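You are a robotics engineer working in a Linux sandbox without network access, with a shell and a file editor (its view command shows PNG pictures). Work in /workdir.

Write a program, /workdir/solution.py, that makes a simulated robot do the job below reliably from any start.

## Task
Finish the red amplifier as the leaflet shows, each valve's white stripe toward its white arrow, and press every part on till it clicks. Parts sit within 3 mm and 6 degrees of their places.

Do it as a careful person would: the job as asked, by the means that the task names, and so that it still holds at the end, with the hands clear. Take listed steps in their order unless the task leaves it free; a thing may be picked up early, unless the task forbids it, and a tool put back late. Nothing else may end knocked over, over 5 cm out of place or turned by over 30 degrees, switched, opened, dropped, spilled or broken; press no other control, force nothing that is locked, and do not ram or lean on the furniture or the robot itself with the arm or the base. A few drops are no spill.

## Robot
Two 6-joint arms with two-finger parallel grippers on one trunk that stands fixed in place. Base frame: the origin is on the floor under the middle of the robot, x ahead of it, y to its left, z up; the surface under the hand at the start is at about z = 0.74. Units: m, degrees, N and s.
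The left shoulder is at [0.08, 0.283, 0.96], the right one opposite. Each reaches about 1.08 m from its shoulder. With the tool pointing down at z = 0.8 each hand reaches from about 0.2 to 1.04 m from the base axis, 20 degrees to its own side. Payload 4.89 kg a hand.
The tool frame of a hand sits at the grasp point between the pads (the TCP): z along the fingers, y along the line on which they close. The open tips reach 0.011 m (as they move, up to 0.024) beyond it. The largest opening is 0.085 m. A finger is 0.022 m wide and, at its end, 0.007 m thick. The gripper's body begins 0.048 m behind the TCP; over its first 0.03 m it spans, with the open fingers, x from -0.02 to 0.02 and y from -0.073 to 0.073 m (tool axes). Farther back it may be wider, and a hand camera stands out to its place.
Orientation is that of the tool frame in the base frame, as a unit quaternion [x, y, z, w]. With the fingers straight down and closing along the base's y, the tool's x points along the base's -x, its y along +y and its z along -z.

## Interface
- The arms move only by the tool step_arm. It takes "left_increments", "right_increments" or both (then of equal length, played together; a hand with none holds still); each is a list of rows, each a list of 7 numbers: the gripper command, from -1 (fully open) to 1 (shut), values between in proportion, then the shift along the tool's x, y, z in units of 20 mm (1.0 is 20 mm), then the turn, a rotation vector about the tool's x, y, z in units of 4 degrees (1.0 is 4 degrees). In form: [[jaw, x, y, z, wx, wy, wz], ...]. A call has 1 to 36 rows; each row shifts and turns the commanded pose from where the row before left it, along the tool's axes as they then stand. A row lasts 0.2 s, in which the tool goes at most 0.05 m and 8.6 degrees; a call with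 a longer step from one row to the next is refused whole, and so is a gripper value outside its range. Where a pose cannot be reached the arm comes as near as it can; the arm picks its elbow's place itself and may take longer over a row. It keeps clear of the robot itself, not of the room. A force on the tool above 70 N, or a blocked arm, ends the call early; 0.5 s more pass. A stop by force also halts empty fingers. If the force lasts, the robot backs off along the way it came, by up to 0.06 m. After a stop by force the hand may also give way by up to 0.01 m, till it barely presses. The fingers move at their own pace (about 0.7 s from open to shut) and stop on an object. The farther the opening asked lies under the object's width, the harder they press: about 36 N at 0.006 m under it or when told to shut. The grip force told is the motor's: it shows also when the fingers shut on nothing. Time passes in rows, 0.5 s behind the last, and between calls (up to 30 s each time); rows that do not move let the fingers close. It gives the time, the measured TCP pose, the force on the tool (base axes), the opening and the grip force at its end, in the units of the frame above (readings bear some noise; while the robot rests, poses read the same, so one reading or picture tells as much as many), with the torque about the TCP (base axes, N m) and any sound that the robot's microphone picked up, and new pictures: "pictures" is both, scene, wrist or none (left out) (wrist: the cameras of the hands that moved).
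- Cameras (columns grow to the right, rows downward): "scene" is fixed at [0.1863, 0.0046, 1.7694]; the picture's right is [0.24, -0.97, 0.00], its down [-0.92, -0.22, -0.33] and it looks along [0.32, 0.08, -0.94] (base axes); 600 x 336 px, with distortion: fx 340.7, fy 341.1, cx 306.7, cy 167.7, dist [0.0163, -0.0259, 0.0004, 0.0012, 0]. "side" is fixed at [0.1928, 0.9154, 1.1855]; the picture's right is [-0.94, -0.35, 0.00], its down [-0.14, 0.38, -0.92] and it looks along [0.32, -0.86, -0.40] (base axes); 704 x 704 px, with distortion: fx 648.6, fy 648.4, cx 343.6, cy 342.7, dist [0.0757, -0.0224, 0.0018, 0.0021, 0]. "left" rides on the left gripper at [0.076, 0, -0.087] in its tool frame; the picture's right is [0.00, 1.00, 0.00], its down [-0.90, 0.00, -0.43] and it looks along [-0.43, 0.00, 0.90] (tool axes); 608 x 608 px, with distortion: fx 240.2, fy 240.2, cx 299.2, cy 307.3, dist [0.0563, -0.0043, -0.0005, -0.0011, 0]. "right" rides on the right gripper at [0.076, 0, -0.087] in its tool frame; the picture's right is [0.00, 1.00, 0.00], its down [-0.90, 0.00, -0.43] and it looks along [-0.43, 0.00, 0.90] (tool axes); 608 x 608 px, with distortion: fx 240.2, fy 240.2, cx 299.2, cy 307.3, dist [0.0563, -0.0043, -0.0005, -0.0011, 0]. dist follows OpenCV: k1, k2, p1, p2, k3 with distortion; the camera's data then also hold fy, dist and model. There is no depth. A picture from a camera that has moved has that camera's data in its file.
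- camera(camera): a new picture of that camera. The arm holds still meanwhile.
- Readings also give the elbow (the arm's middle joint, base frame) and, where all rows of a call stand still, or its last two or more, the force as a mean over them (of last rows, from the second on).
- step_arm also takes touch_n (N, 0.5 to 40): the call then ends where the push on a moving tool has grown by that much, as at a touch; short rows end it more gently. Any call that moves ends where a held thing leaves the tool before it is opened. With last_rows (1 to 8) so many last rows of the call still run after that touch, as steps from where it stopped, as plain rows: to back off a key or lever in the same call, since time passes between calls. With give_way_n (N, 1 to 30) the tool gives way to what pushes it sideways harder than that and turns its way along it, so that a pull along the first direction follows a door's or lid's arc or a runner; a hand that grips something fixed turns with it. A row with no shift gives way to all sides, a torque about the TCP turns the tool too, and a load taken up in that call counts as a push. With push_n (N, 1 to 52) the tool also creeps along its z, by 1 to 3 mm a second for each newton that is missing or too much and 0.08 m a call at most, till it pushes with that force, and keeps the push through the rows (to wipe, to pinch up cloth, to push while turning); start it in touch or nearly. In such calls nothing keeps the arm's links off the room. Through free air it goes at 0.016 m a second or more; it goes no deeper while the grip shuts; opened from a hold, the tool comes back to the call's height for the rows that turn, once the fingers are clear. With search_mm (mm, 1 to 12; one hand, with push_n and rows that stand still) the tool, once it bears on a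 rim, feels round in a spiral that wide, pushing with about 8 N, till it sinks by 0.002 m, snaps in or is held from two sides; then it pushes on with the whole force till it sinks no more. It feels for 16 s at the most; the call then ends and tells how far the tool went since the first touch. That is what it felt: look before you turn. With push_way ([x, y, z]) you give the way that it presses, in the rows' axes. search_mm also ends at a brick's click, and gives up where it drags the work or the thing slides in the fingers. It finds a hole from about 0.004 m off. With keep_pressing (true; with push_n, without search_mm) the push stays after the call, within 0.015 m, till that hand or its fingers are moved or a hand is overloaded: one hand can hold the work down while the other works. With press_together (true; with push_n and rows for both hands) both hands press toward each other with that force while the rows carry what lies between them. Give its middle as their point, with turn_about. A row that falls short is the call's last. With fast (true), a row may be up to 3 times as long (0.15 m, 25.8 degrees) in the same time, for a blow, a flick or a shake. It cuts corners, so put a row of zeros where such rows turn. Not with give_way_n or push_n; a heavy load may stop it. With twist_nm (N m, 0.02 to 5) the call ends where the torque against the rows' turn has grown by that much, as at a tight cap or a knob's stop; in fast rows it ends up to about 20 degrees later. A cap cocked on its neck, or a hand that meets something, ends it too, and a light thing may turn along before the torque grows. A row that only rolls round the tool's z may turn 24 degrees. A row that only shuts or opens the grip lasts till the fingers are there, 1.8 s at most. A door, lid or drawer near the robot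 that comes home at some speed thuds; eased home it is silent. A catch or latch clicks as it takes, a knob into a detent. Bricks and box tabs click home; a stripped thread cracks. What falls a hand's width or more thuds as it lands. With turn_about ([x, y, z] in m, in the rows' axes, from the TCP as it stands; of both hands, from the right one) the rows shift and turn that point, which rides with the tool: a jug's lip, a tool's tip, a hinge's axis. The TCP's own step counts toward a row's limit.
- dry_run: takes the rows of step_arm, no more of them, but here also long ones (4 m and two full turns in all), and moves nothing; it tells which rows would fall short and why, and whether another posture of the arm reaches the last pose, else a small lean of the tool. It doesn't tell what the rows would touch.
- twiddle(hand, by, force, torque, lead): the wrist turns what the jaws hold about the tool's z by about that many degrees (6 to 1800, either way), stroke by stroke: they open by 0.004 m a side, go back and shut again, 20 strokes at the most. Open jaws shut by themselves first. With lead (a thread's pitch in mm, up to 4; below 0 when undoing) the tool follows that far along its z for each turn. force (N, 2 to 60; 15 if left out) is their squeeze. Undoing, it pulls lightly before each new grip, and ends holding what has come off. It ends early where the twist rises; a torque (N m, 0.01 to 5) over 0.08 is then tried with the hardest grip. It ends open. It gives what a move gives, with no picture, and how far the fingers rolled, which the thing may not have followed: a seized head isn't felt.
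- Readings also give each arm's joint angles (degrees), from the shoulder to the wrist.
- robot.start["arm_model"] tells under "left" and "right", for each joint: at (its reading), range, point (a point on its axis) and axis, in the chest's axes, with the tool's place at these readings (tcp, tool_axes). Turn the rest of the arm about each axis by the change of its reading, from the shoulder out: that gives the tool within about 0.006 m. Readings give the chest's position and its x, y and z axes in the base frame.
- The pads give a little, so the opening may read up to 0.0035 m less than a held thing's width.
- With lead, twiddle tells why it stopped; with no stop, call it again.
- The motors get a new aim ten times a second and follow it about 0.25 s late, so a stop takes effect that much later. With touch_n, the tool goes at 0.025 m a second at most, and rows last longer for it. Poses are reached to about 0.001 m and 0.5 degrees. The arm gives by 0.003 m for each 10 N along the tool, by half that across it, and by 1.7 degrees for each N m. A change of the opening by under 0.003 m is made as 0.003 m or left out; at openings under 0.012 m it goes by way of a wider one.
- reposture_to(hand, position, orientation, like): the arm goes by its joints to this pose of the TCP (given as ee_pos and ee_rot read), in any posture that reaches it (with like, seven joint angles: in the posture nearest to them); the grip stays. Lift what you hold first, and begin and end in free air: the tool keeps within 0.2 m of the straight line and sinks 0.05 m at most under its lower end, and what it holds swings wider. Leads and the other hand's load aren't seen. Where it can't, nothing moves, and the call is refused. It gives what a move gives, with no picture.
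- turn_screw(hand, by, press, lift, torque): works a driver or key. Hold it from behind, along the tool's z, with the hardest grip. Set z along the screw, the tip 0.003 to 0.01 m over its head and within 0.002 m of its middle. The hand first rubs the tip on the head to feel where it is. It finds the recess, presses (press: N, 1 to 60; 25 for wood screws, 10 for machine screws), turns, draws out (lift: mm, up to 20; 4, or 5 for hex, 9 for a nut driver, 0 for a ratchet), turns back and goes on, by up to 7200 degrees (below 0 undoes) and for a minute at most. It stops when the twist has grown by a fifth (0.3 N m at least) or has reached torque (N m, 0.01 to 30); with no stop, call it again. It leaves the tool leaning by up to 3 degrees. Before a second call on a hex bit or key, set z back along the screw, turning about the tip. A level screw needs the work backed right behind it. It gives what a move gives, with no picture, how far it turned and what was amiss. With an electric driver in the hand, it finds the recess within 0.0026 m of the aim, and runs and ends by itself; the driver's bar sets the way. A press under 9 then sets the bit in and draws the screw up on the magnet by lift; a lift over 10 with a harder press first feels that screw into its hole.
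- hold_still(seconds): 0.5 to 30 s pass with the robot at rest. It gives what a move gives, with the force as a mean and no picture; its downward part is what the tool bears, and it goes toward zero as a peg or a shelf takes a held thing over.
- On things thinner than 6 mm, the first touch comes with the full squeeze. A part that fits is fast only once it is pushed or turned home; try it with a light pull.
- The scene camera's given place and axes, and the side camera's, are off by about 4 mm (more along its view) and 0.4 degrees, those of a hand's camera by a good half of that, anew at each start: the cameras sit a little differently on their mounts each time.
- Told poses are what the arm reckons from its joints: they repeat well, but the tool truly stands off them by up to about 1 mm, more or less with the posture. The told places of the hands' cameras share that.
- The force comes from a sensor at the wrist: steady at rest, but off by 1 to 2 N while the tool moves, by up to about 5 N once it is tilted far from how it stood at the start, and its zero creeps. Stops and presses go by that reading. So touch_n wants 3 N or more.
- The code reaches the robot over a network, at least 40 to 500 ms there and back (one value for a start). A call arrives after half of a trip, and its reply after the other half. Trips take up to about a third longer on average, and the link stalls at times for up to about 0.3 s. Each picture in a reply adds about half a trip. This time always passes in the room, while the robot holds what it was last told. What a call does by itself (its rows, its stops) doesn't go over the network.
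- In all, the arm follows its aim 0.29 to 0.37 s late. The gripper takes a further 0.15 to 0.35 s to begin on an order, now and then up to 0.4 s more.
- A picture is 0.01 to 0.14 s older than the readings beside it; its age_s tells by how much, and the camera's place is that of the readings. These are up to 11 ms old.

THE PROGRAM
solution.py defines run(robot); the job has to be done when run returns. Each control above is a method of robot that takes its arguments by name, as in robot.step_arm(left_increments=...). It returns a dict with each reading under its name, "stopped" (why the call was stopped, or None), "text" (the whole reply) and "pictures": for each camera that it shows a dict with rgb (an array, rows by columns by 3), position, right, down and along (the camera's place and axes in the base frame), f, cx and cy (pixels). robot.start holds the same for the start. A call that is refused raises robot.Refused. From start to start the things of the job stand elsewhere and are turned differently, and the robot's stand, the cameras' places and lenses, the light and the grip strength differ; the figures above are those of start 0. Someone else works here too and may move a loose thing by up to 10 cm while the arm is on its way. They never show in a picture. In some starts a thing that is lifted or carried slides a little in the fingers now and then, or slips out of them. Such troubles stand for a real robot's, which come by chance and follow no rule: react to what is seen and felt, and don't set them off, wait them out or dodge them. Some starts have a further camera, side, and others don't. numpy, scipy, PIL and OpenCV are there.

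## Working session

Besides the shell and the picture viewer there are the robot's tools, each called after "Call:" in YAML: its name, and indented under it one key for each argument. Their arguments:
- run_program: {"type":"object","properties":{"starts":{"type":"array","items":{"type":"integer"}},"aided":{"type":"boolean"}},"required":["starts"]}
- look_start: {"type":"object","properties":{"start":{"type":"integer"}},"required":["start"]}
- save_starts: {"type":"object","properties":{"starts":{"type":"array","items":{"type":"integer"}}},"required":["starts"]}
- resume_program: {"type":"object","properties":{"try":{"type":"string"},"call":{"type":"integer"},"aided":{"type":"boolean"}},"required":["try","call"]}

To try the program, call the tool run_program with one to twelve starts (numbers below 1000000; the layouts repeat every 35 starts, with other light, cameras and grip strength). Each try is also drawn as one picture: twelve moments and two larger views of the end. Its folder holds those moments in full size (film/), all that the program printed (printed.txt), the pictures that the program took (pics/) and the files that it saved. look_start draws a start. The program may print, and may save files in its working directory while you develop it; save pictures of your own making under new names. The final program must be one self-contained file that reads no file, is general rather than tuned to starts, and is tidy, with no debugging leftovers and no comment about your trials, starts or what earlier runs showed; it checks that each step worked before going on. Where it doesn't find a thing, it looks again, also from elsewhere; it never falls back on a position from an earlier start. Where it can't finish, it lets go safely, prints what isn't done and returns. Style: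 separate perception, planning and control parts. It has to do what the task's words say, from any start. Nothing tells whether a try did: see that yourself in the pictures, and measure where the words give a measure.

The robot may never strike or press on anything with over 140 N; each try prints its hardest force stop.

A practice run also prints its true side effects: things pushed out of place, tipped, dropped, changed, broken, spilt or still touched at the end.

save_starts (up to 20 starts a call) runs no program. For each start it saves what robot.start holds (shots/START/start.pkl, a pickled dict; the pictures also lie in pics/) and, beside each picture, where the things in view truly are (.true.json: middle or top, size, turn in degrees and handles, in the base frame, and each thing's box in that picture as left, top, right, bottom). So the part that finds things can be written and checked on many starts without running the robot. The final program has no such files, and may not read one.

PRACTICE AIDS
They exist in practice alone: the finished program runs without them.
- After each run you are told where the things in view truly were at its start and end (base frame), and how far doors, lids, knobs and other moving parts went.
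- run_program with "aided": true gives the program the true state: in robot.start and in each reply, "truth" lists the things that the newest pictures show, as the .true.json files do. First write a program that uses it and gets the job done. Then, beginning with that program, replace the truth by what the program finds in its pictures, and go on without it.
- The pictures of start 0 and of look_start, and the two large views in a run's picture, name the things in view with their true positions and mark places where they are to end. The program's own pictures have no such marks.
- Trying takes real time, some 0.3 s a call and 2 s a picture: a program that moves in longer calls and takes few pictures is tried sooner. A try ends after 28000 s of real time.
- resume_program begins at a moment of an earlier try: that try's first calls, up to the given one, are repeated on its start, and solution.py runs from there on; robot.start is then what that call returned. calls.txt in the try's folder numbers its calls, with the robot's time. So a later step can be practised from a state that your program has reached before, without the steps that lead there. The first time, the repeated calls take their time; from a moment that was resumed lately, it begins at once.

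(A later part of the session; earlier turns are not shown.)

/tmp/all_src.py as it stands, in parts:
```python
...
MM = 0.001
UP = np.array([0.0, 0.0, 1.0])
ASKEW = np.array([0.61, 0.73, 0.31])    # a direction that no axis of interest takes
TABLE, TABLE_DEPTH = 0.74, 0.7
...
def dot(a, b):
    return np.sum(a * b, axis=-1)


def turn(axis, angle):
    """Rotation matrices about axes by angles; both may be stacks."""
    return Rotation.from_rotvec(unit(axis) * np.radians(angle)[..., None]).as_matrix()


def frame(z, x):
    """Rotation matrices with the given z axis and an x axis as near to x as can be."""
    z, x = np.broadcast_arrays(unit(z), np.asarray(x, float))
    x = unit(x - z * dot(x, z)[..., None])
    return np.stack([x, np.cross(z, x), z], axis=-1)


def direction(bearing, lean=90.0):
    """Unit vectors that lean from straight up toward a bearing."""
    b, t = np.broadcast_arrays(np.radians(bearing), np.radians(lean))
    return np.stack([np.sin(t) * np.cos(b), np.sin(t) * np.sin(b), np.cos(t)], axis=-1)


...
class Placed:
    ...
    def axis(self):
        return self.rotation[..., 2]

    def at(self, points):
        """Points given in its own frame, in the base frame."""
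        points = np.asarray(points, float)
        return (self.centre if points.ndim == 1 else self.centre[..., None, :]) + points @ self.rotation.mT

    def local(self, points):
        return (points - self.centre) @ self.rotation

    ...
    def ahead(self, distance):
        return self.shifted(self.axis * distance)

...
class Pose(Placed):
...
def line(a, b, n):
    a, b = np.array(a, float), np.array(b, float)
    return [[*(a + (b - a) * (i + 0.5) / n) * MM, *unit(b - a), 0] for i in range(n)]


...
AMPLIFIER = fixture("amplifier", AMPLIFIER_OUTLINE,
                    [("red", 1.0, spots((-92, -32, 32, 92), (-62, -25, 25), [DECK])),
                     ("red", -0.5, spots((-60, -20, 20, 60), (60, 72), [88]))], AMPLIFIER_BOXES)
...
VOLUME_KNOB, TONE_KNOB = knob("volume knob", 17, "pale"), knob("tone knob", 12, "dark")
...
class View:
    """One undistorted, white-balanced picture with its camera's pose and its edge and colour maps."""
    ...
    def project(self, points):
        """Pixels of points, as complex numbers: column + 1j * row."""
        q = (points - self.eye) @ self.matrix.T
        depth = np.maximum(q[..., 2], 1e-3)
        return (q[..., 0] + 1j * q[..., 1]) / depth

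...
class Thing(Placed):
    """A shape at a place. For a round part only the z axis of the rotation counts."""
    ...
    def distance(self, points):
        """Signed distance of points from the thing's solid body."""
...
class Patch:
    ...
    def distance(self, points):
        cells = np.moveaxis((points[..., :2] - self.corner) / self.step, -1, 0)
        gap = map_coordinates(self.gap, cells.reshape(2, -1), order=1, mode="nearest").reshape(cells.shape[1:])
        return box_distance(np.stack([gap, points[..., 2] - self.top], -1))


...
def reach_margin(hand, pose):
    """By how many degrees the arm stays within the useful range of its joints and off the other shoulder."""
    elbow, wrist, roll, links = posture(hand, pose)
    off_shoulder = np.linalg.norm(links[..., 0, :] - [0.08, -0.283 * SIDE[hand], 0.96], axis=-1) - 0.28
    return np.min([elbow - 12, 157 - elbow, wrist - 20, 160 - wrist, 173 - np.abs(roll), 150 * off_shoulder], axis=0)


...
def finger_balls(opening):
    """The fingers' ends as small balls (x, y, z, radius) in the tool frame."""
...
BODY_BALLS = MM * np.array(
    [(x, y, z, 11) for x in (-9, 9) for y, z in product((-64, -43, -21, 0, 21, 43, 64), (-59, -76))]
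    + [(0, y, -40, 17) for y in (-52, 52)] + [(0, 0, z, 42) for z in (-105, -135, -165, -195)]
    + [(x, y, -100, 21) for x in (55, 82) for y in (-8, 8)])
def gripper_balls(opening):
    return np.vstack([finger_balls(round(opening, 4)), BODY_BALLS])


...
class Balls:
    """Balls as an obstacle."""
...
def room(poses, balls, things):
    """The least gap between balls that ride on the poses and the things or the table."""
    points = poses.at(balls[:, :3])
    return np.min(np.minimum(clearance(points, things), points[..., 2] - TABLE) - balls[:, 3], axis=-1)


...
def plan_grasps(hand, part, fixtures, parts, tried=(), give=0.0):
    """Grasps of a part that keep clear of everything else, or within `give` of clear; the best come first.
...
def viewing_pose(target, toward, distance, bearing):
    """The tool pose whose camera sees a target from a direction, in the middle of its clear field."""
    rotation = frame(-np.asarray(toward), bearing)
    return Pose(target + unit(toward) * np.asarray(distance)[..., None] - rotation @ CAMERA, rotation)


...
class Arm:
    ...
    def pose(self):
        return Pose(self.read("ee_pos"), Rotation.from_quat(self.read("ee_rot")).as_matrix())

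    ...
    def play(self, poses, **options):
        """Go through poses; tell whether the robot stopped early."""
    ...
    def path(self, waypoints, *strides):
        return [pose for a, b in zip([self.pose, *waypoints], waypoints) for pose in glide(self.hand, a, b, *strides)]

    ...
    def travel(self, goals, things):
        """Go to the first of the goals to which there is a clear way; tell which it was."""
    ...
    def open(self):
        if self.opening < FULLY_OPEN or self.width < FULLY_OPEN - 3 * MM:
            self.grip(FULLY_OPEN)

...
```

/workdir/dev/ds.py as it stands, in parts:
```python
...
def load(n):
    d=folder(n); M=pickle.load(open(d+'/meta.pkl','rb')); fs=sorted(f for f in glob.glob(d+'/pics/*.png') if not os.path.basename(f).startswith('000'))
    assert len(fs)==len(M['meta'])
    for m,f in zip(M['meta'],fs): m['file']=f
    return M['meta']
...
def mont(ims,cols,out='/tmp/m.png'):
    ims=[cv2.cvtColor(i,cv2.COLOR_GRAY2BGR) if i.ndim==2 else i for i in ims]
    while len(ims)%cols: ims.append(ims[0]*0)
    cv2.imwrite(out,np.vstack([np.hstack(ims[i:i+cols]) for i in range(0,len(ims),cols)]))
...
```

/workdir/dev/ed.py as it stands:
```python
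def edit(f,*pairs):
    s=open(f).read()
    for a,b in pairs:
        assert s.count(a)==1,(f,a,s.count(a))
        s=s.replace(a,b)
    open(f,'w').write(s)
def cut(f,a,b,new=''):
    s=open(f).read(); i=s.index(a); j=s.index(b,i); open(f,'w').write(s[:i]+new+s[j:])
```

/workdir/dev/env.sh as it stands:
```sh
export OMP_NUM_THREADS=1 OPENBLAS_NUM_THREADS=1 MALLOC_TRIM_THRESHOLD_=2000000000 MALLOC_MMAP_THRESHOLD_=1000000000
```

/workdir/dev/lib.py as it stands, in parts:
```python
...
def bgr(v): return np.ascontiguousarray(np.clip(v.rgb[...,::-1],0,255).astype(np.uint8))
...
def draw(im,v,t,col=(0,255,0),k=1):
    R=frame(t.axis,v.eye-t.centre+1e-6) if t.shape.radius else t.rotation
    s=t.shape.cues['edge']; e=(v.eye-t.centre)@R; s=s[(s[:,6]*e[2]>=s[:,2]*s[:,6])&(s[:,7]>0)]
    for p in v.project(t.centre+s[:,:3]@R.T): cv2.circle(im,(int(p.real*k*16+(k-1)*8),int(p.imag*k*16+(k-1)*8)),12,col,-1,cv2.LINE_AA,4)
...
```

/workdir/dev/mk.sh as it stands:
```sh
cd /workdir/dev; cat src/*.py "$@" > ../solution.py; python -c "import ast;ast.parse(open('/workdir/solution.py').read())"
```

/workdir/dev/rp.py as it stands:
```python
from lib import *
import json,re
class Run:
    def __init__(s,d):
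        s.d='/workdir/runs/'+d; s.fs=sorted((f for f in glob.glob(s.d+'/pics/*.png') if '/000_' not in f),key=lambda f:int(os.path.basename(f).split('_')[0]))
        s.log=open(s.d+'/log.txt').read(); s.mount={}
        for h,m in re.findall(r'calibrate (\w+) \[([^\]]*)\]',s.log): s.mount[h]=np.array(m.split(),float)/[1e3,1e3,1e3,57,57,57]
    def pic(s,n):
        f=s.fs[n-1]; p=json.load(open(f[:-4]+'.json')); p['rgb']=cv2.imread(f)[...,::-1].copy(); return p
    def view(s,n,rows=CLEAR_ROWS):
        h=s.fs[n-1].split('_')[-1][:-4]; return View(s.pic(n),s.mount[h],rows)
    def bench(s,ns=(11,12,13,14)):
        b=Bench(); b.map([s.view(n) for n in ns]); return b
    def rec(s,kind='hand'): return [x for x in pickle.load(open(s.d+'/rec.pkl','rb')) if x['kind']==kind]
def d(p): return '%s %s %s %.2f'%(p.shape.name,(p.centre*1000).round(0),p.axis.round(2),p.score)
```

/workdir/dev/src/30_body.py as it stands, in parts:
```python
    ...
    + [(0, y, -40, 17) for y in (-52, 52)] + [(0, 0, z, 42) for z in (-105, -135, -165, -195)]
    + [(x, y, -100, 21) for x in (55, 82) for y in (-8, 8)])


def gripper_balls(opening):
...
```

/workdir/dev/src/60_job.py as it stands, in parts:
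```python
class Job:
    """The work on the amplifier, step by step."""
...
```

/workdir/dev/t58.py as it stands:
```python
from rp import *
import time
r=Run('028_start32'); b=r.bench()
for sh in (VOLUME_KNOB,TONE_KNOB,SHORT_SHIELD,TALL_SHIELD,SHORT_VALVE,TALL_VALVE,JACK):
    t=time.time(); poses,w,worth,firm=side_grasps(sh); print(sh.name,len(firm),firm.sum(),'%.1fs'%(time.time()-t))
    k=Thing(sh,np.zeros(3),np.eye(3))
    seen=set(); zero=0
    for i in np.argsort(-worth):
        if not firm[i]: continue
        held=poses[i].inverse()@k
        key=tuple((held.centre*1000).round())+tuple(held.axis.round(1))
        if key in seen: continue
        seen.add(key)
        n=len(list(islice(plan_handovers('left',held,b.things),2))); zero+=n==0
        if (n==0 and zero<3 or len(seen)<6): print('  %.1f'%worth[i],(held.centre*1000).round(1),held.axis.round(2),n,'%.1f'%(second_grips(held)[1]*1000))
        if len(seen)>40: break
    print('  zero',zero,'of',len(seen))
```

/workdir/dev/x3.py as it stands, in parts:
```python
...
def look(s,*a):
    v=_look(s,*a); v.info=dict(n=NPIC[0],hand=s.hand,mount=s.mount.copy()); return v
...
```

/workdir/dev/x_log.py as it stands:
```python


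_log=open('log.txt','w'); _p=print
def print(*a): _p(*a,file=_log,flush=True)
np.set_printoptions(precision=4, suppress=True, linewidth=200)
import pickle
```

```bash
cd /workdir/dev; python sl.py 033_ | grep -v "LOOSE\|feel 36\|tug False\|recover" | head -120
```

```text
== 033_start10
 twist -9.7 0.73 true -10.5 [-0. 2. -0.] 0
 seek [-1.5 1. -9. ] 
 seek [1.4 -0.4 -10.6] 
 [483-514 p83 t1008] fit False left tall shield
 seek [-0.4 2.2 -10.1] 
 [543-555 p92 t1113] look_closely left NOT tall shield [436.5 142.4 770.6] [0.96 -0.28 0.01] 0.58 err [-60.5 17.4 0.6] tilt 90 yaw 74.0
 seek [1.4 0.1 -11. ] 
 [695-696 p119 t1402] check_amplifier True 0.41 err [-1.3 1.3] -0.4
SEATED 9 1,0,1 yaw-1 | -0,-0,1 yaw-1 | 0,1,1 yaw-1 | 1,0,0 | -0,-0,-0 | 0,1,-0 | 1,-0,0 | 1,1,0 | 0,1,0
END real 1192 cpu 278 sim 1605 calls 802 pics 135
== 033_start12
 feel 5 True [-0.2 0.8 3. ] [0. 0. 1.]
Setback: the fingers did not get round the short valve.
 [89-104 p25 t201] map_table 1.44 1.21 1.19 1.35 wall 0.998 err [0.5 -1.5] 0.1
 disc -1.4 -> -0.3
 twist -2.5 0.72 true -2.9 [0. -0. 0.] 0
 twist -3.6 0.71 true -3.9 [-0. -0. 0.] 0
 [617-646 p104 t1264] fit False left tall shield
 feel 5 True [0.5 3.5 6.7] [1. -0. 1.]
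Setback: the fingers did not get round the volume knob.
 [781-796 p130 t1543] map_table 1.15 1.19 1.37 1.35 wall 0.998 err [1.2 -1.8] -0.2
 [796-808 p134 t1563] search volume knob 0 tone knob 0.45 | jack adapter 0.41 | volume knob 0.36
 feel 5 True [0. 2.4 5.2] [0. -1. 2.]
Setback: the fingers did not get round the volume knob.
 [829-844 p141 t1637] map_table 1.17 1.16 1.38 1.33 wall 0.998 err [1.3 -1.8] 0.1
 [844-858 p145 t1657] search volume knob 1 tone knob 0.63 | volume knob 0.55 | jack adapter 0.50
 feel 5 True [0.6 3. 4.9] [1. 0. 0.]
Setback: the fingers did not get round the volume knob.
 [880-895 p152 t1741] map_table 1.14 1.18 1.37 1.33 wall 0.998 err [0.7 -1.8] -0.0
 [895-907 p156 t1756] search volume knob 2 tone knob 0.51 | jack adapter 0.39 | volume knob 0.28
 feel 5 True [0.7 2.8 4.2] [1. -0. 0.]
Setback: the fingers did not get round the volume knob.
 [929-944 p163 t1825] map_table 1.15 1.19 1.35 1.34 wall 0.998 err [0.7 -2.2] 0.0
 [944-956 p167 t1841] search volume knob 3 tone knob 0.47 | jack adapter 0.44 | volume knob 0.24
 [979-986 p170 t1908] put_down volume knob [380. -334.7 749.1] [-0. -0. 1.] 0.30
SEATED 9 -0,0,1 yaw-1 | -0,-0,1 yaw+1 | -0,0,1 yaw-1 | -0,0,0 | -0,-0,-0 | -0,0,-0 | -0,-0,0 | -0,0,0 | -0,0,0
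END real 1605 cpu 486 sim 2181 calls 1137 pics 196
== 033_start13
 [0-16 p4 t18] map_table 1.16 0.94 0.77 1.28 wall 1.137 err [-1.2 -3.1] 0.1
 ! call 456 thud stopped in row 7 (left hand): the held thing left the tool; the commanded pose is now the measured one
Setback: the tall shield slipped out of the left hand.
 [458-474 p75 t966] map_table 1.12 0.93 0.94 1.41 wall 1.134 err [-0.1 0.2] 0.1
 [624-637 p103 t1325] inspect right tall shield [0.6 0. 31.9] [-0.01 0. -1. ] 0.26 x90 err [0.4 5.4 -1.3] tilt 42 yaw -36.0
 seek [1.6 -2.6 -55.4] 
 [655-668 p109 t1391] search volume knob 0 volume knob 0.65 | tone knob 0.47 | jack adapter 0.36
SEATED 9 0,0,1 yaw-1 | -0,0,1 yaw+0 | 0,0,1 yaw+0 | 0,0,0 | -0,0,-0 | 0,0,-0 | 0,-0,0 | 1,-0,0 | -0,1,0
END real 1229 cpu 288 sim 1711 calls 822 pics 135
== 033_start2
 twist -13.3 0.71 true -12.7 [-0. 0. 1.] 0
 [284-289 p49 t534] put_down tall valve [439.8 369.5 750.4] [0.48 0.87 -0. ] 0.30
 seek [-1.3 -1.7 -9. ] 
 [720-725 p120 t1335] put_down tone knob [635.5 -349.9 752. ] [-0.01 1. -0. ] 0.30
 [761-761 p128 t1408] hand_over None None
 [761-769 p128 t1432] put_down tone knob [635.4 309.9 759.9] [0.01 -1. 0. ] 0.30
SEATED 9 0,-0,1 yaw-2 | 0,-0,-0 yaw+1 | 0,-2,1 yaw-2 | 0,-0,0 | 0,-0,-0 | 0,-2,-0 | -0,-0,0 | -0,-0,0 | 0,-1,0
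END real 1293 cpu 307 sim 1668 calls 898 pics 149
== 033_start33
 [87-93 p21 t176] put_down short valve [440.2 460.2 750.4] [1. 0.01 0.01] 0.30
 twist -2.7 0.83 true -2.6 [1. -0. 4.] 0
 twist 15.9 0.70 true 16.4 [0. -0. 0.] 0
 seek [-0.8 -3.9 -8.2] 
 [608-613 p95 t1113] put_down tall shield [590.4 460.8 756.2] [0.51 -0.86 0. ] 0.30
 [664-677 p106 t1231] inspect right tall shield [0.3 0. 32.3] [-0. 0. -1.] 0.19 x90 err [0.1 0. -2.9] tilt 48 yaw -10.0
 seek [-0.3 1.5 -11.1] 
 seek [-0.5 0.3 -6.6] 
SEATED 9 -0,0,1 yaw+1 | -0,1,1 yaw+1 | -0,-0,-0 yaw-1 | -0,0,0 | -0,1,-0 | -0,-0,-0 | -1,1,0 | -1,0,0 | -0,-1,0
END real 1194 cpu 276 sim 1551 calls 865 pics 138
== 033_start7
 [90-95 p21 t193] put_down short valve [529.6 370.2 751.1] [0.87 -0.49 -0. ] 0.30
 [545-574 p92 t1112] fit False left tall shield
 seek [-1.4 0.8 -10.3] 
 [776-790 p133 t1528] inspect right tone knob [-3.4 0. 15.1] [-0.04 0. -1. ] -0.01 x90 err [0.2 -2.7 -2.3] tilt 45 yaw 36.0
 seek [0.1 -0.2 -14.9] 
SEATED 9 1,0,1 yaw-1 | 1,-0,1 yaw+0 | 1,0,1 yaw-1 | 1,0,0 | 1,-0,-0 | 1,0,-0 | 1,-0,0 | 1,-0,0 | 1,0,0
END real 1268 cpu 303 sim 1648 calls 854 pics 141
```

```bash
cd /workdir/dev; grep -A28 "search volume knob 0" ../runs/033_start12/log.txt | grep -v map_table | cut -c1-200 | head -50; grep -B2 -A3 "get round the short" ../runs/033_start12/log.txt | cut -c1-200;  grep -B3 -A14 "put_down tone knob \[635.5" ../runs/033_start2/log.txt | cut -c1-200
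```

```text
  [796-808 p134 t1563] search volume knob 0 tone knob 0.45 | jack adapter 0.41 | volume knob 0.36
  [808-818 p137 t1590] look_closely right volume knob [ 491.  -143.7  754.9] [0.1  0.43 0.9 ] 0.56 err [-0.  -0.7 -0.1] tilt 23 yaw -96.0
      feel 5 True [0.  2.4 5.2] [ 0. -1.  2.]
Setback: the fingers did not get round the volume knob.
  [825-829 p137 t1618] recover 
  [844-858 p145 t1657] search volume knob 1 tone knob 0.63 | volume knob 0.55 | jack adapter 0.50
  [858-869 p148 t1694] look_closely right volume knob [ 490.9 -143.6  754.6] [0.08 0.45 0.89] 0.52 err [-0.1 -0.6 -0.4] tilt 23 yaw -96.0
      feel 5 True [0.6 3.  4.9] [1. 0. 0.]
Setback: the fingers did not get round the volume knob.
  [876-880 p148 t1724] recover 
  [895-907 p156 t1756] search volume knob 2 tone knob 0.51 | jack adapter 0.39 | volume knob 0.28
  [907-917 p159 t1781] look_closely right volume knob [ 490.6 -143.7  754.6] [0.11 0.43 0.9 ] 0.58 err [-0.4 -0.7 -0.4] tilt 23 yaw -96.0
      feel 5 True [0.7 2.8 4.2] [ 1. -0.  0.]
Setback: the fingers did not get round the volume knob.
  [925-929 p159 t1809] recover 
  [944-956 p167 t1841] search volume knob 3 tone knob 0.47 | jack adapter 0.44 | volume knob 0.24
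  [956-967 p170 t1867] look_closely right volume knob [ 491.1 -143.7  754.6] [0.07 0.47 0.88] 0.53 err [ 0.1 -0.7 -0.4] tilt 23 yaw -96.0
  [967-979 p170 t1889] pick right grasp w34 o50 m9.6 LOOSE axis [-0.24 -0.04 -0.97] width 34.1
      feel 4 True [-0.   0.3  8.1] [ 2. -1.  0.]
  [979-986 p170 t1908] put_down volume knob [ 380.  -334.7  749.1] [-0. -0.  1.] 0.30
  [986-999 p173 t1927] look_closely right volume knob [ 380.5 -334.5  749. ] [0. 0. 1.] 0.56 err [-0.5  0.5  0. ] tilt 0 yaw -27.0
  [999-1011 p173 t1949] pick right grasp w34 o50 m13.5 firm axis [ 0.  0. -1.] width 33.2
      holes -0.02 0.25
  [1011-1025 p178 t1976] inspect right volume knob [-0.6  0.  18.7] [ 0.  0. -1.] 0.19 x90 err [ 0.7 -1.   0.2] tilt 45 yaw -170.0
  [1029-1030 p179 t1988] check_amplifier True 0.70 err [-0.  -0.4] -0.1
  [1032-1033 p180 t1994] check_amplifier True 0.70 err [-0.1 -0.5] -0.1
  [68-78 p21 t149] look_closely left short valve [395.6 220.9 750.5] [-0.2   0.98  0.  ] 0.70 err [-0.4 -1.1  0.5] tilt 90 yaw -168.0
      feel 5 True [-0.2  0.8  3. ] [0. 0. 1.]
Setback: the fingers did not get round the short valve.
  [85-89 p21 t182] recover 
  [89-104 p25 t201] map_table 1.44 1.21 1.19 1.35 wall 0.998 err [ 0.5 -1.5] 0.1
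  [104-118 p29 t224] search short valve 1 tall valve 0.59 | tone knob 0.59 | volume knob 0.56 | jack adapter 0.52 | tall shield 0.37 | short valve 0.28 | tall shield 0.20 | short shield 0.19 | tall va
```

```bash
cd /workdir/dev; . ./env.sh; grep -A22 "^  \[69[0-9]-7\|^  \[70[0-9]-7" ../runs/033_start2/log.txt | cut -c1-200 | head -24; cat > t62.py <<'E'
from rp import *
r=Run('033_start12'); b=r.bench(); print([d(x) for x in b.boards])
k=Thing(VOLUME_KNOB,np.array([491,-143.7,754.9])*MM,frame([0.1,0.43,0.9],ASKEW),0.56)
G=plan_grasps('right',k,b.fixtures,[k])
for g in G[:3]: print('%.1f'%g.merit,g.firm,g.opening,g.pose.centre,g.pose.axis.round(2),g.pose.rotation[:,1].round(2), [ (room(g.pose,finger_balls(o),b.boards)*1000).round(1) for o in (g.opening,g.width)])
ims=[]
for n in (135,136,137):
    v=r.view(n); p=v.project(k.centre); im=cv2.resize(bgr(v),None,fx=3,fy=3,interpolation=cv2.INTER_CUBIC); draw(im,v,k,k=3); draw(im,v,b.knob_board,(255,0,0),3)
    g=G[0]
    for q in v.project(g.pose.at(finger_balls(g.opening)[:,:3])[np.r_[0:20,44:64]]): cv2.circle(im,(int(q.real*3),int(q.imag*3)),1,(0,0,255),-1)
    x,y=int(p.real*3),int(p.imag*3); ims.append(im[y-200:y+200,x-200:x+200])
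mont(ims,3)
E
python t62.py
```

```text
  [698-708 p120 t1290] look_closely right tone knob [ 327.2 -323.7  752. ] [0.93 0.37 0.  ] 0.37 err [1.2 0.3 0. ] tilt 90 yaw -67.0
  [708-720 p120 t1315] pick right grasp w24 o40 m10.3 LOOSE axis [-0.29 -0.11 -0.95] width 23.2
      feel 4 True [0.6 0.2 8. ] [-1.  0.  1.]
  [720-725 p120 t1335] put_down tone knob [ 635.5 -349.9  752. ] [-0.01  1.   -0.  ] 0.30
  [725-735 p123 t1354] look_closely right tone knob [ 636.1 -350.4  752. ] [-0.02  1.    0.  ] 0.50 err [ 1.1 -0.4  0. ] tilt 90 yaw 0.0
  [735-747 p123 t1379] pick right grasp w24 o40 m15.7 firm axis [-0. -0. -1.] width 23.2
      holes 2.90 -0.02
  [747-761 p128 t1408] inspect right tone knob [14.8  0.   8.9] [-0.99 -0.   -0.16] 0.13 x90 err [0.5 0.1 0.5] tilt 127 yaw -9.0
  [761-761 p128 t1408] hand_over None None
      feel 4 True [ 0.4 -0.1 15.9] [-0.  0.  1.]
  [761-769 p128 t1432] put_down tone knob [635.4 309.9 759.9] [ 0.01 -1.    0.  ] 0.30
  [769-782 p131 t1462] look_closely left tone knob [635.2 310.1 752. ] [ 0.01 -1.    0.  ] 0.50 err [0.2 0.1 0. ] tilt 90 yaw 1.0
  [782-794 p131 t1487] pick left grasp w24 o40 m15.7 firm axis [-0. -0. -1.] width 23.2
      holes 0.01 3.01
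  [794-809 p136 t1517] inspect left tone knob [12.6  0.  11.5] [1.   0.   0.09] 0.31 x90 err [-0.2  1.3  1.3] tilt 49 yaw 10.0
  [809-825 p136 t1540] hand_over right tone knob [-0.3  0.5 25.5] [ 0.  0. -1.] 0.31
      holes 0.02 0.25
  [825-839 p141 t1560] inspect right tone knob [-0.3  0.  25. ] [ 0.  0. -1.] 0.10 x90 err [0.5 0.4 0.4] tilt 45 yaw -68.0
  [843-844 p142 t1570] check_amplifier True 0.76 err [1.  0.4] -0.5
  [846-847 p143 t1576] check_amplifier True 0.68 err [0.9 0. ] -0.2
      feel 4 True [-0.  -0.2  1.8] [ 0. -0.  0.]
      ! call 852 snap 
      feel 30.0 False [ 0.1  0.1 10.1] [-5. -1. 27.]
  [839-856 p143 t1589] fit True tone knob
['valve board [518. 281. 740.] [0. 0. 1.] 1.17', 'knob board [ 520. -221.  740.] [0. 0. 1.] 1.36']
13.7 True 0.05 [ 0.4929 -0.1354  0.7723] [-0.1  -0.43 -0.9 ] [-0.97  0.23  0.  ] [np.float64(7.1), np.float64(5.4)]
13.7 True 0.05 [ 0.4929 -0.1354  0.7723] [-0.1  -0.43 -0.9 ] [-0.89  0.44 -0.11] [np.float64(5.4), np.float64(4.3)]
13.7 True 0.05 [ 0.4929 -0.1354  0.7723] [-0.1  -0.43 -0.9 ] [-0.99 -0.01  0.11] [np.float64(5.4), np.float64(4.3)]
```

View /tmp/m.png

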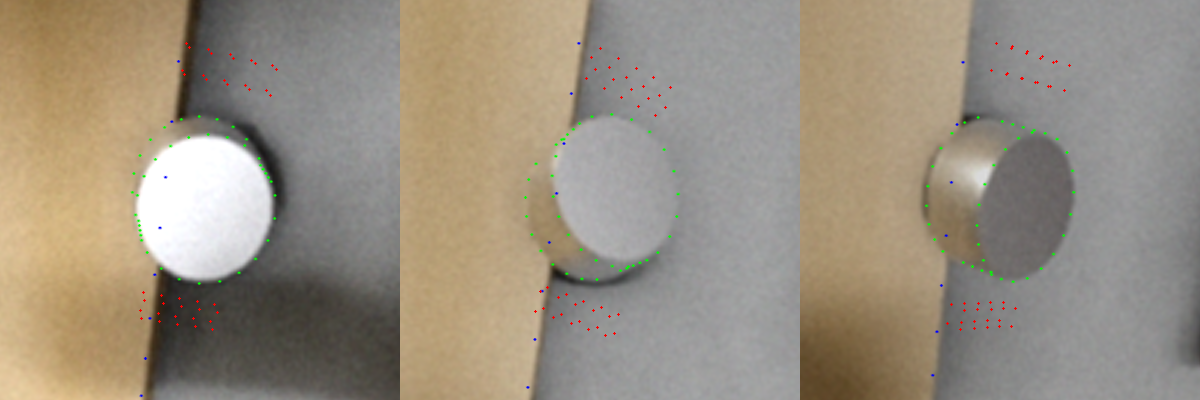

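```bash
cd /workdir/dev; cat > x6.py <<'E'
np.set_printoptions(precision=4, suppress=True, linewidth=200)
def run(robot):
    print(robot.start['text'][:900])
    job=Job(robot); R=job.arms['right']; L=job.arms['left']; p=R.pose
    print(p.centre,p.rotation.T)
    R.look(); robot.camera(camera='scene')
    for b in (180,130):
        g=viewing_pose(p.centre+[0,0,0.02],direction(b,62),0.24,direction(b+90)); 
        for spin in (0,90,180,270):
            g=viewing_pose(p.centre+[0,0,0.02],direction(b,62),0.24,direction(b+spin+1))
            if g.centre[2]>0.87 and reach_margin('left',g)>0:
                try: L.travel([g],[Balls(p,R.balls)]); L.look(); break
                except Setback as e: print(e)
    R.play(R.path([p.ahead(0.005)],0.002),touch_n=8); print(R.reply['text'][:900])
E
sh mk.sh x6.py; sed -n '818,827p' ../runs/033_start12/calls.txt
```

```text
818 1590.6 s camera
819 1595.8 s dry_run
820 1600.5 s step_arm
821 1602.2 s step_arm
822 1604.6 s step_arm
823 1605.5 s step_arm
824 1606.5 s step_arm
825 1609.0 s step_arm
826 1610.3 s step_arm
827 1610.6 s dry_run
```

Call:
resume_program:
  try: "033_start12"
  call: 825
  aided: true

```text
start 12: the program ran to its end; ended at 1615 s after 6 calls; force stops 0; side effects: amp is still touched; picture: runs/034_start12/film.png
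truly, at the start (base frame, m): headphone amplifier middle [0.462, 0.039, 0.784], turned 169.0 degrees; short valve middle [0.396, 0.222, 0.75], turned -168.0 degrees; tall valve middle [0.577, 0.153, 0.75], turned 10.0 degrees; tall valve middle [0.383, 0.295, 0.75], turned -175.0 degrees; short valve shield middle [0.456, 0.335, 0.77], turned -92.0 degrees; tall valve shield middle [0.641, 0.357, 0.756], turned 3.0 degrees; tall valve shield middle [0.562, 0.332, 0.77], turned -116.0 degrees; volume knob middle [0.491, -0.143, 0.755], turned -96.0 degrees; tone knob middle [0.482, -0.24, 0.759], turned -179.0 degrees; jack adapter middle [0.59, -0.231, 0.779], turned -99.0 degrees; valve board middle [0.517, 0.283, 0.747], turned -79.0 degrees; recorder foot joint middle [0.43, 0.53, 0.762], turned -90.0 degrees; knob board middle [0.521, -0.22, 0.761], turned -99.0 degrees; amplifier leaflet middle [0.797, -0.02, 0.873], turned -101.0 degrees; recorder case middle [0.585, 0.61, 0.749], turned -90.0 degrees; recorder rest middle [0.4, 0.605, 0.746], turned -90.0 degrees
truly, at the end (base frame, m): headphone amplifier middle [0.462, 0.039, 0.784], turned 169.0 degrees; short valve middle [0.461, 0.032, 0.801], turned 168.0 degrees; tall valve middle [0.524, 0.02, 0.812], turned 170.0 degrees; tall valve middle [0.398, 0.044, 0.812], turned 168.0 degrees; short valve shield middle [0.461, 0.032, 0.808], turned -130.0 degrees; tall valve shield middle [0.524, 0.02, 0.819], turned 64.0 degrees; tall valve shield middle [0.398, 0.044, 0.819], turned -161.0 degrees; volume knob middle [0.491, -0.143, 0.755], turned -96.0 degrees; tone knob middle [0.482, -0.24, 0.759], turned -179.0 degrees; jack adapter middle [0.59, -0.231, 0.779], turned -99.0 degrees; knob board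 middle [0.521, -0.22, 0.761], turned -99.0 degrees; amplifier leaflet middle [0.797, -0.02, 0.873], turned -101.0 degrees; valve board middle [0.518, 0.283, 0.747], turned -79.0 degrees
time_s: 1609.0
left_ee_pos: [0.4199, 0.4785, 1.0789]
left_ee_rot: [0.0, 1.0, -0.003, 0.0]
left_ft_force: [0.5, 0.5, 0.2]
left_wrist_torque: [-0.04, 0.07, -0.01]
left_gripper_width: 0.0847
left_grasp_force: 0.0
left_joint angles: [-31.0, -20.8, 0.0, 116.1, 95.2, 89.7, -30.9]
left_elbow: [-0.066, 0.336, 1.3569]
right_ee_pos: [0.4928, -0.1326, 0.7774]
right_ee_rot: [0.702, -0.675, 0.118, 0.194]
right_ft_force: [0.4, -1.1, 1.8]
right_wrist_torque: [0.15, 0.12, 0.01]
right_gripper_width: 0.0499
right_grasp_force: 0.0
right_joint angles: [27.8, 32.8, 0.0, 105.5, 120.5, 109.7, -61.3]
right_elbow: [0.2599, -0.307, 1.317]
right joints allow a turn about the tool's z of: [230.0, -110.0]
chest position: [0.0001, -0.0001, 0.9602]
chest axes: [[1.0, 0.0, 0.0], [0.0, 1.0, 0.0], [0.0, 0.0, 1.0]]
stopped in row 8 (right hand): the force on the tool changed by as much as was asked; the commanded pose now
[ 0.4928 -0.1326  0.7774] [[ 0.0609 -0.9019  0.4276]
 [-0.9935 -0.0135  0.1131]
 [-0.0962 -0.4317 -0.8969]]
time_s: 1615.0
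left_ee_pos: [0.4305, -0.0541, 0.9352]
left_ee_rot: [0.346, 0.784, -0.226, 0.462]
left_ft_force: [1.7, 1.2, -0.5]
left_wrist_torque: [-0.1, 0.11, -0.34]
left_gripper_width: 0.0847
left_grasp_force: 0.1
left_joint angles: [32.9, 27.9, 0.0, 134.7, 223.6, 75.1, -5.9]
left_elbow: [0.2229, 0.306, 1.336]
right_ee_pos: [0.493, -0.1325, 0.7771]
right_ee_rot: [0.702, -0.676, 0.117, 0.192]
right_ft_force: [0.4, -0.2, 2.9]
right_wrist_torque: [0.18, 0.06, 0.01]
right_gripper_width: 0.0847
right_grasp_force: 0.0
right_joint angles: [27.7, 32.7, 0.0, 105.5, 120.7, 109.6, -61.4]
right_elbow: [0.2599, -0.307, 1.317]
right joints allow a turn about the tool's z of: [230.0, 0.0]
chest position: [0.0001, -0.0001, 0.9602]
chest axes: [[1.0, 0.0, 0.0], [0.0, 1.0, 0.0], [0.0, 0.0, 1.0]]
```

```bash
cd /workdir/dev; . ./env.sh; ls ../runs/034_start12/pics; cat > t63.py <<'E'
from rp import *
p=Pose(np.array([0.4928,-0.1326,0.7774]),Rotation.from_quat([0.702,-0.675,0.118,0.194]).as_matrix())
amp=Thing(AMPLIFIER,np.array([.462,.039,TABLE]),turn(UP,169.0))
B=gripper_balls(0.05); g=amp.distance(p.at(B[:,:3]))-B[:,3]
for i in np.argsort(g)[:4]: print(B[i]*1000,g[i]*1000)
for q in ([-78,88,88],[0,88,88],[78,88,88],[-40,88,88],[-20,88,88],[-105,90,43],[0,90,43]): print(q,p.local(amp.at(np.array(q)*MM))*1000)
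fs=sorted(glob.glob('/workdir/runs/034_start12/pics/*left.png')); print(fs)
im=cv2.imread(fs[-1]); cv2.imwrite('/tmp/m.png',cv2.resize(im[60:460,100:500],None,fx=2.2,fy=2.2,interpolation=cv2.INTER_CUBIC))
E
python t63.py
```

```text
885_right.json
885_right.png
886_scene.json
886_scene.png
889_left.json
889_left.png
[   0.    0. -105.   42.] 9.87379624399181
[ -9. -21. -76.  11.] 20.284551971750687
[ -9.   0. -76.  11.] 24.83453854869366
[ -9. -43. -76.  11.] 25.471403499094794
[-78, 88, 88] [-40.036  -24.0127 -78.5321]
[0, 88, 88] [-58.1218  51.8557 -77.5889]
[78, 88, 88] [-76.2075 127.7241 -76.6457]
[-40, 88, 88] [-48.847   12.9488 -78.0726]
[-20, 88, 88] [-53.4844  32.4022 -77.8307]
[-105, 90, 43] [-51.2691 -54.9578 -37.6148]
[0, 90, 43] [-75.6153  47.1728 -36.3451]
['/workdir/runs/034_start12/pics/889_left.png']
```

View /tmp/m.png

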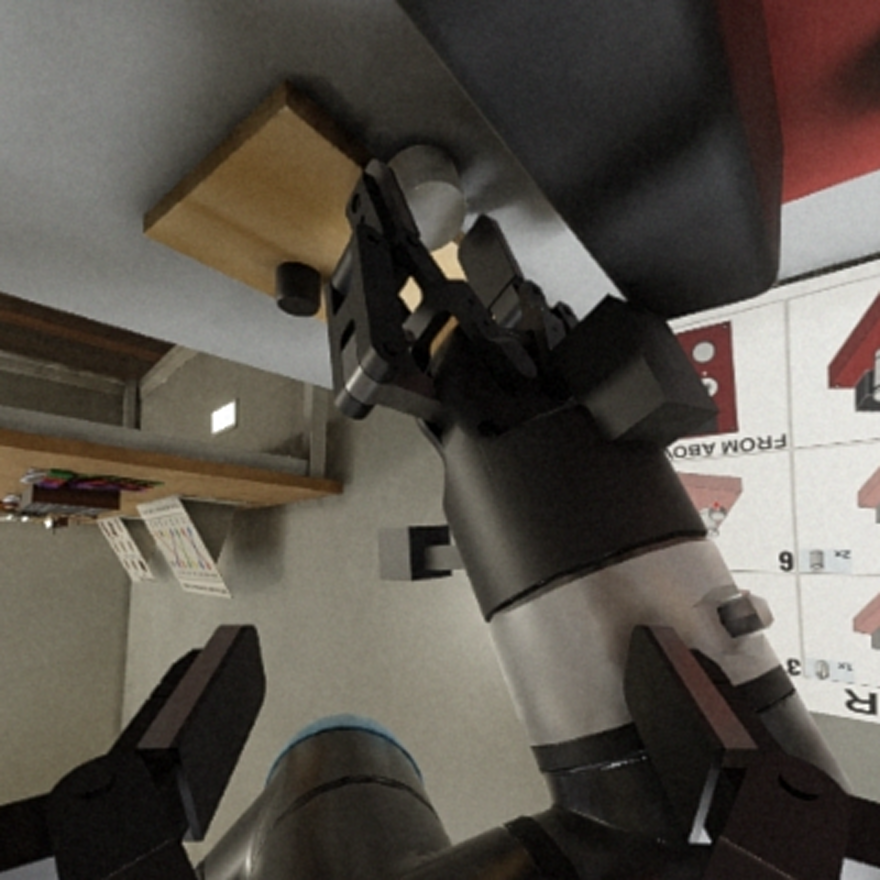

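```bash
cd /workdir/dev; . ./env.sh; cat > t63.py <<'E'
from rp import *
p=Pose(np.array([0.4928,-0.1326,0.7774]),Rotation.from_quat([0.702,-0.675,0.118,0.194]).as_matrix())
f='/workdir/runs/034_start12/pics/889_left.png'; P=json.load(open(f[:-4]+'.json')); P['rgb']=cv2.imread(f)[...,::-1].copy()
v=View(P,Run('033_start12').mount['left'],608); print(p.local(v.eye)); k=4
im=cv2.resize(np.clip(255*(bgr(v)/255.)**0.55,0,255).astype(np.uint8),None,fx=k,fy=k,interpolation=cv2.INTER_CUBIC)
def seg(a,b,c):
    q=v.project(p.at(np.array([a,b])*MM))*k; cv2.line(im,(int(q[0].real),int(q[0].imag)),(int(q[1].real),int(q[1].imag)),c,1)
C=list(product((-52,-28),(-18,18),(-78,-116)))
for a in C:
    for b in C:
        if sum(x!=y for x,y in zip(a,b))==1: seg(a,b,(0,255,0))
for z in (-100,-135,-165):
    for a in range(0,360,10): seg(42*direction(a)+z*UP,42*direction(a+5)+z*UP,(0,0,255))
for b in BODY_BALLS[-4:]:
    q=v.project(p.at(b[:3]))*k; cv2.circle(im,(int(q.real),int(q.imag)),int(b[3]*240*k/np.dot(p.at(b[:3])-v.eye,v.axes[:,2])),(255,0,0),1)
cv2.imwrite('/tmp/m.png',im[130*k:420*k,230*k:500*k])
E
python t63.py
```

```text
[-0.1002  0.1516 -0.1755]
```

View /tmp/m.png

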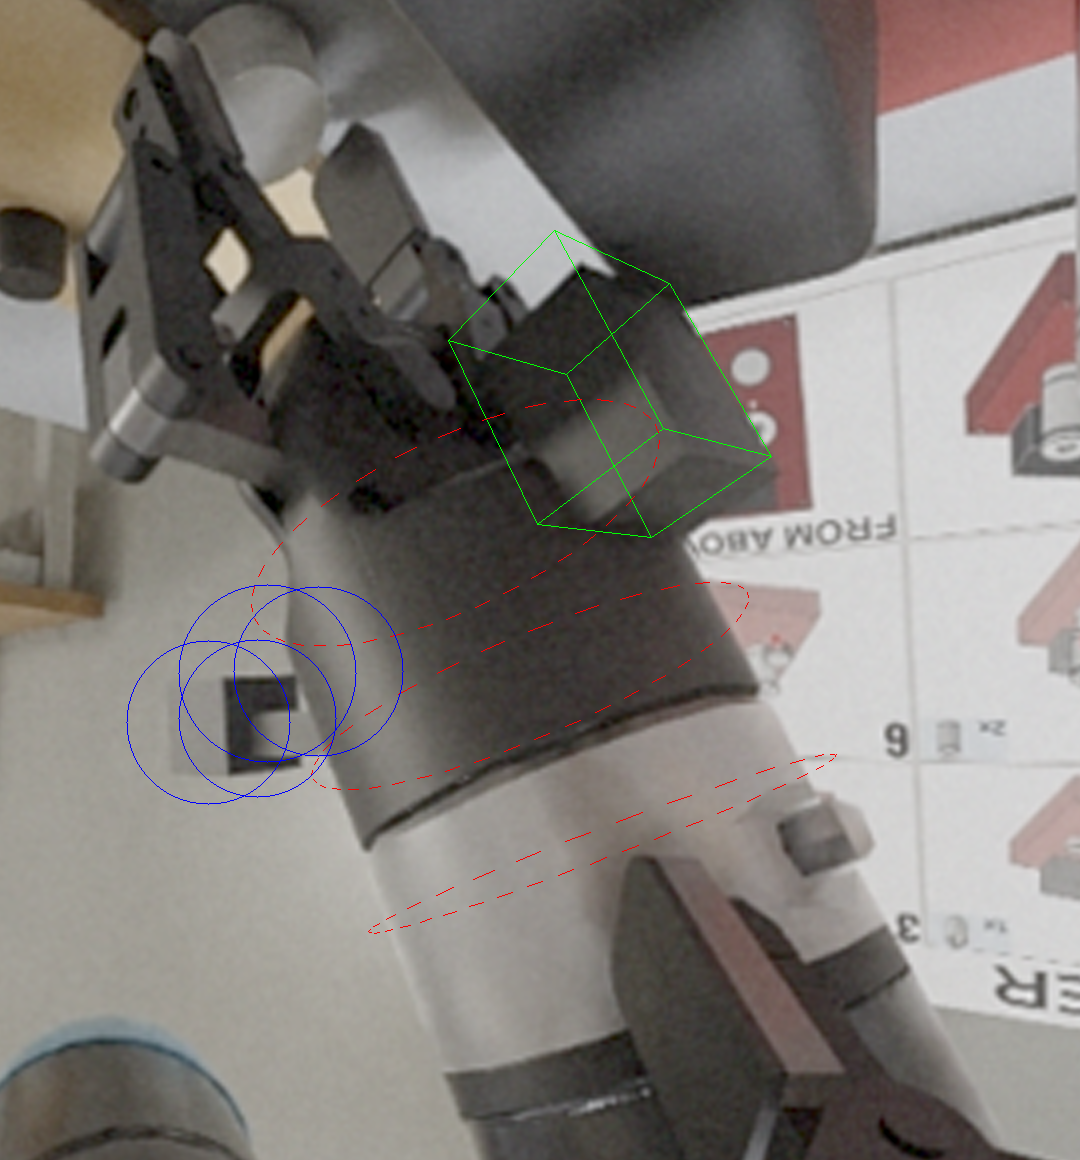

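```bash
cd /workdir/dev; . ./env.sh; python - <<'E'
from ed import *
edit('src/30_body.py',('''    + [(x, y, -100, 21) for x in (55, 82) for y in (-8, 8)])
''','''    + [(x, y, -100, 21) for x in (55, 82) for y in (-8, 8)]
    + [(-44, y, z, 12) for y in (-9, 9) for z in (-88, -106)] + [(-44, 0, -178, 14)])
'''))
E
sh mk.sh; python t58.py | grep -v "^  [0-9]"; sh mk.sh x_log.py x3.py
```

```text
volume knob 1908 540 0.7s
  zero 0 of 28
tone knob 1746 468 0.7s
  zero 0 of 26
short shield 3042 1287 0.6s
  zero 0 of 41
tall shield 3456 1575 0.9s
  zero 0 of 41
short valve 1764 567 0.6s
  zero 0 of 41
tall valve 2232 891 0.7s
  zero 0 of 41
jack adapter 1728 612 0.7s
  zero 0 of 41
```

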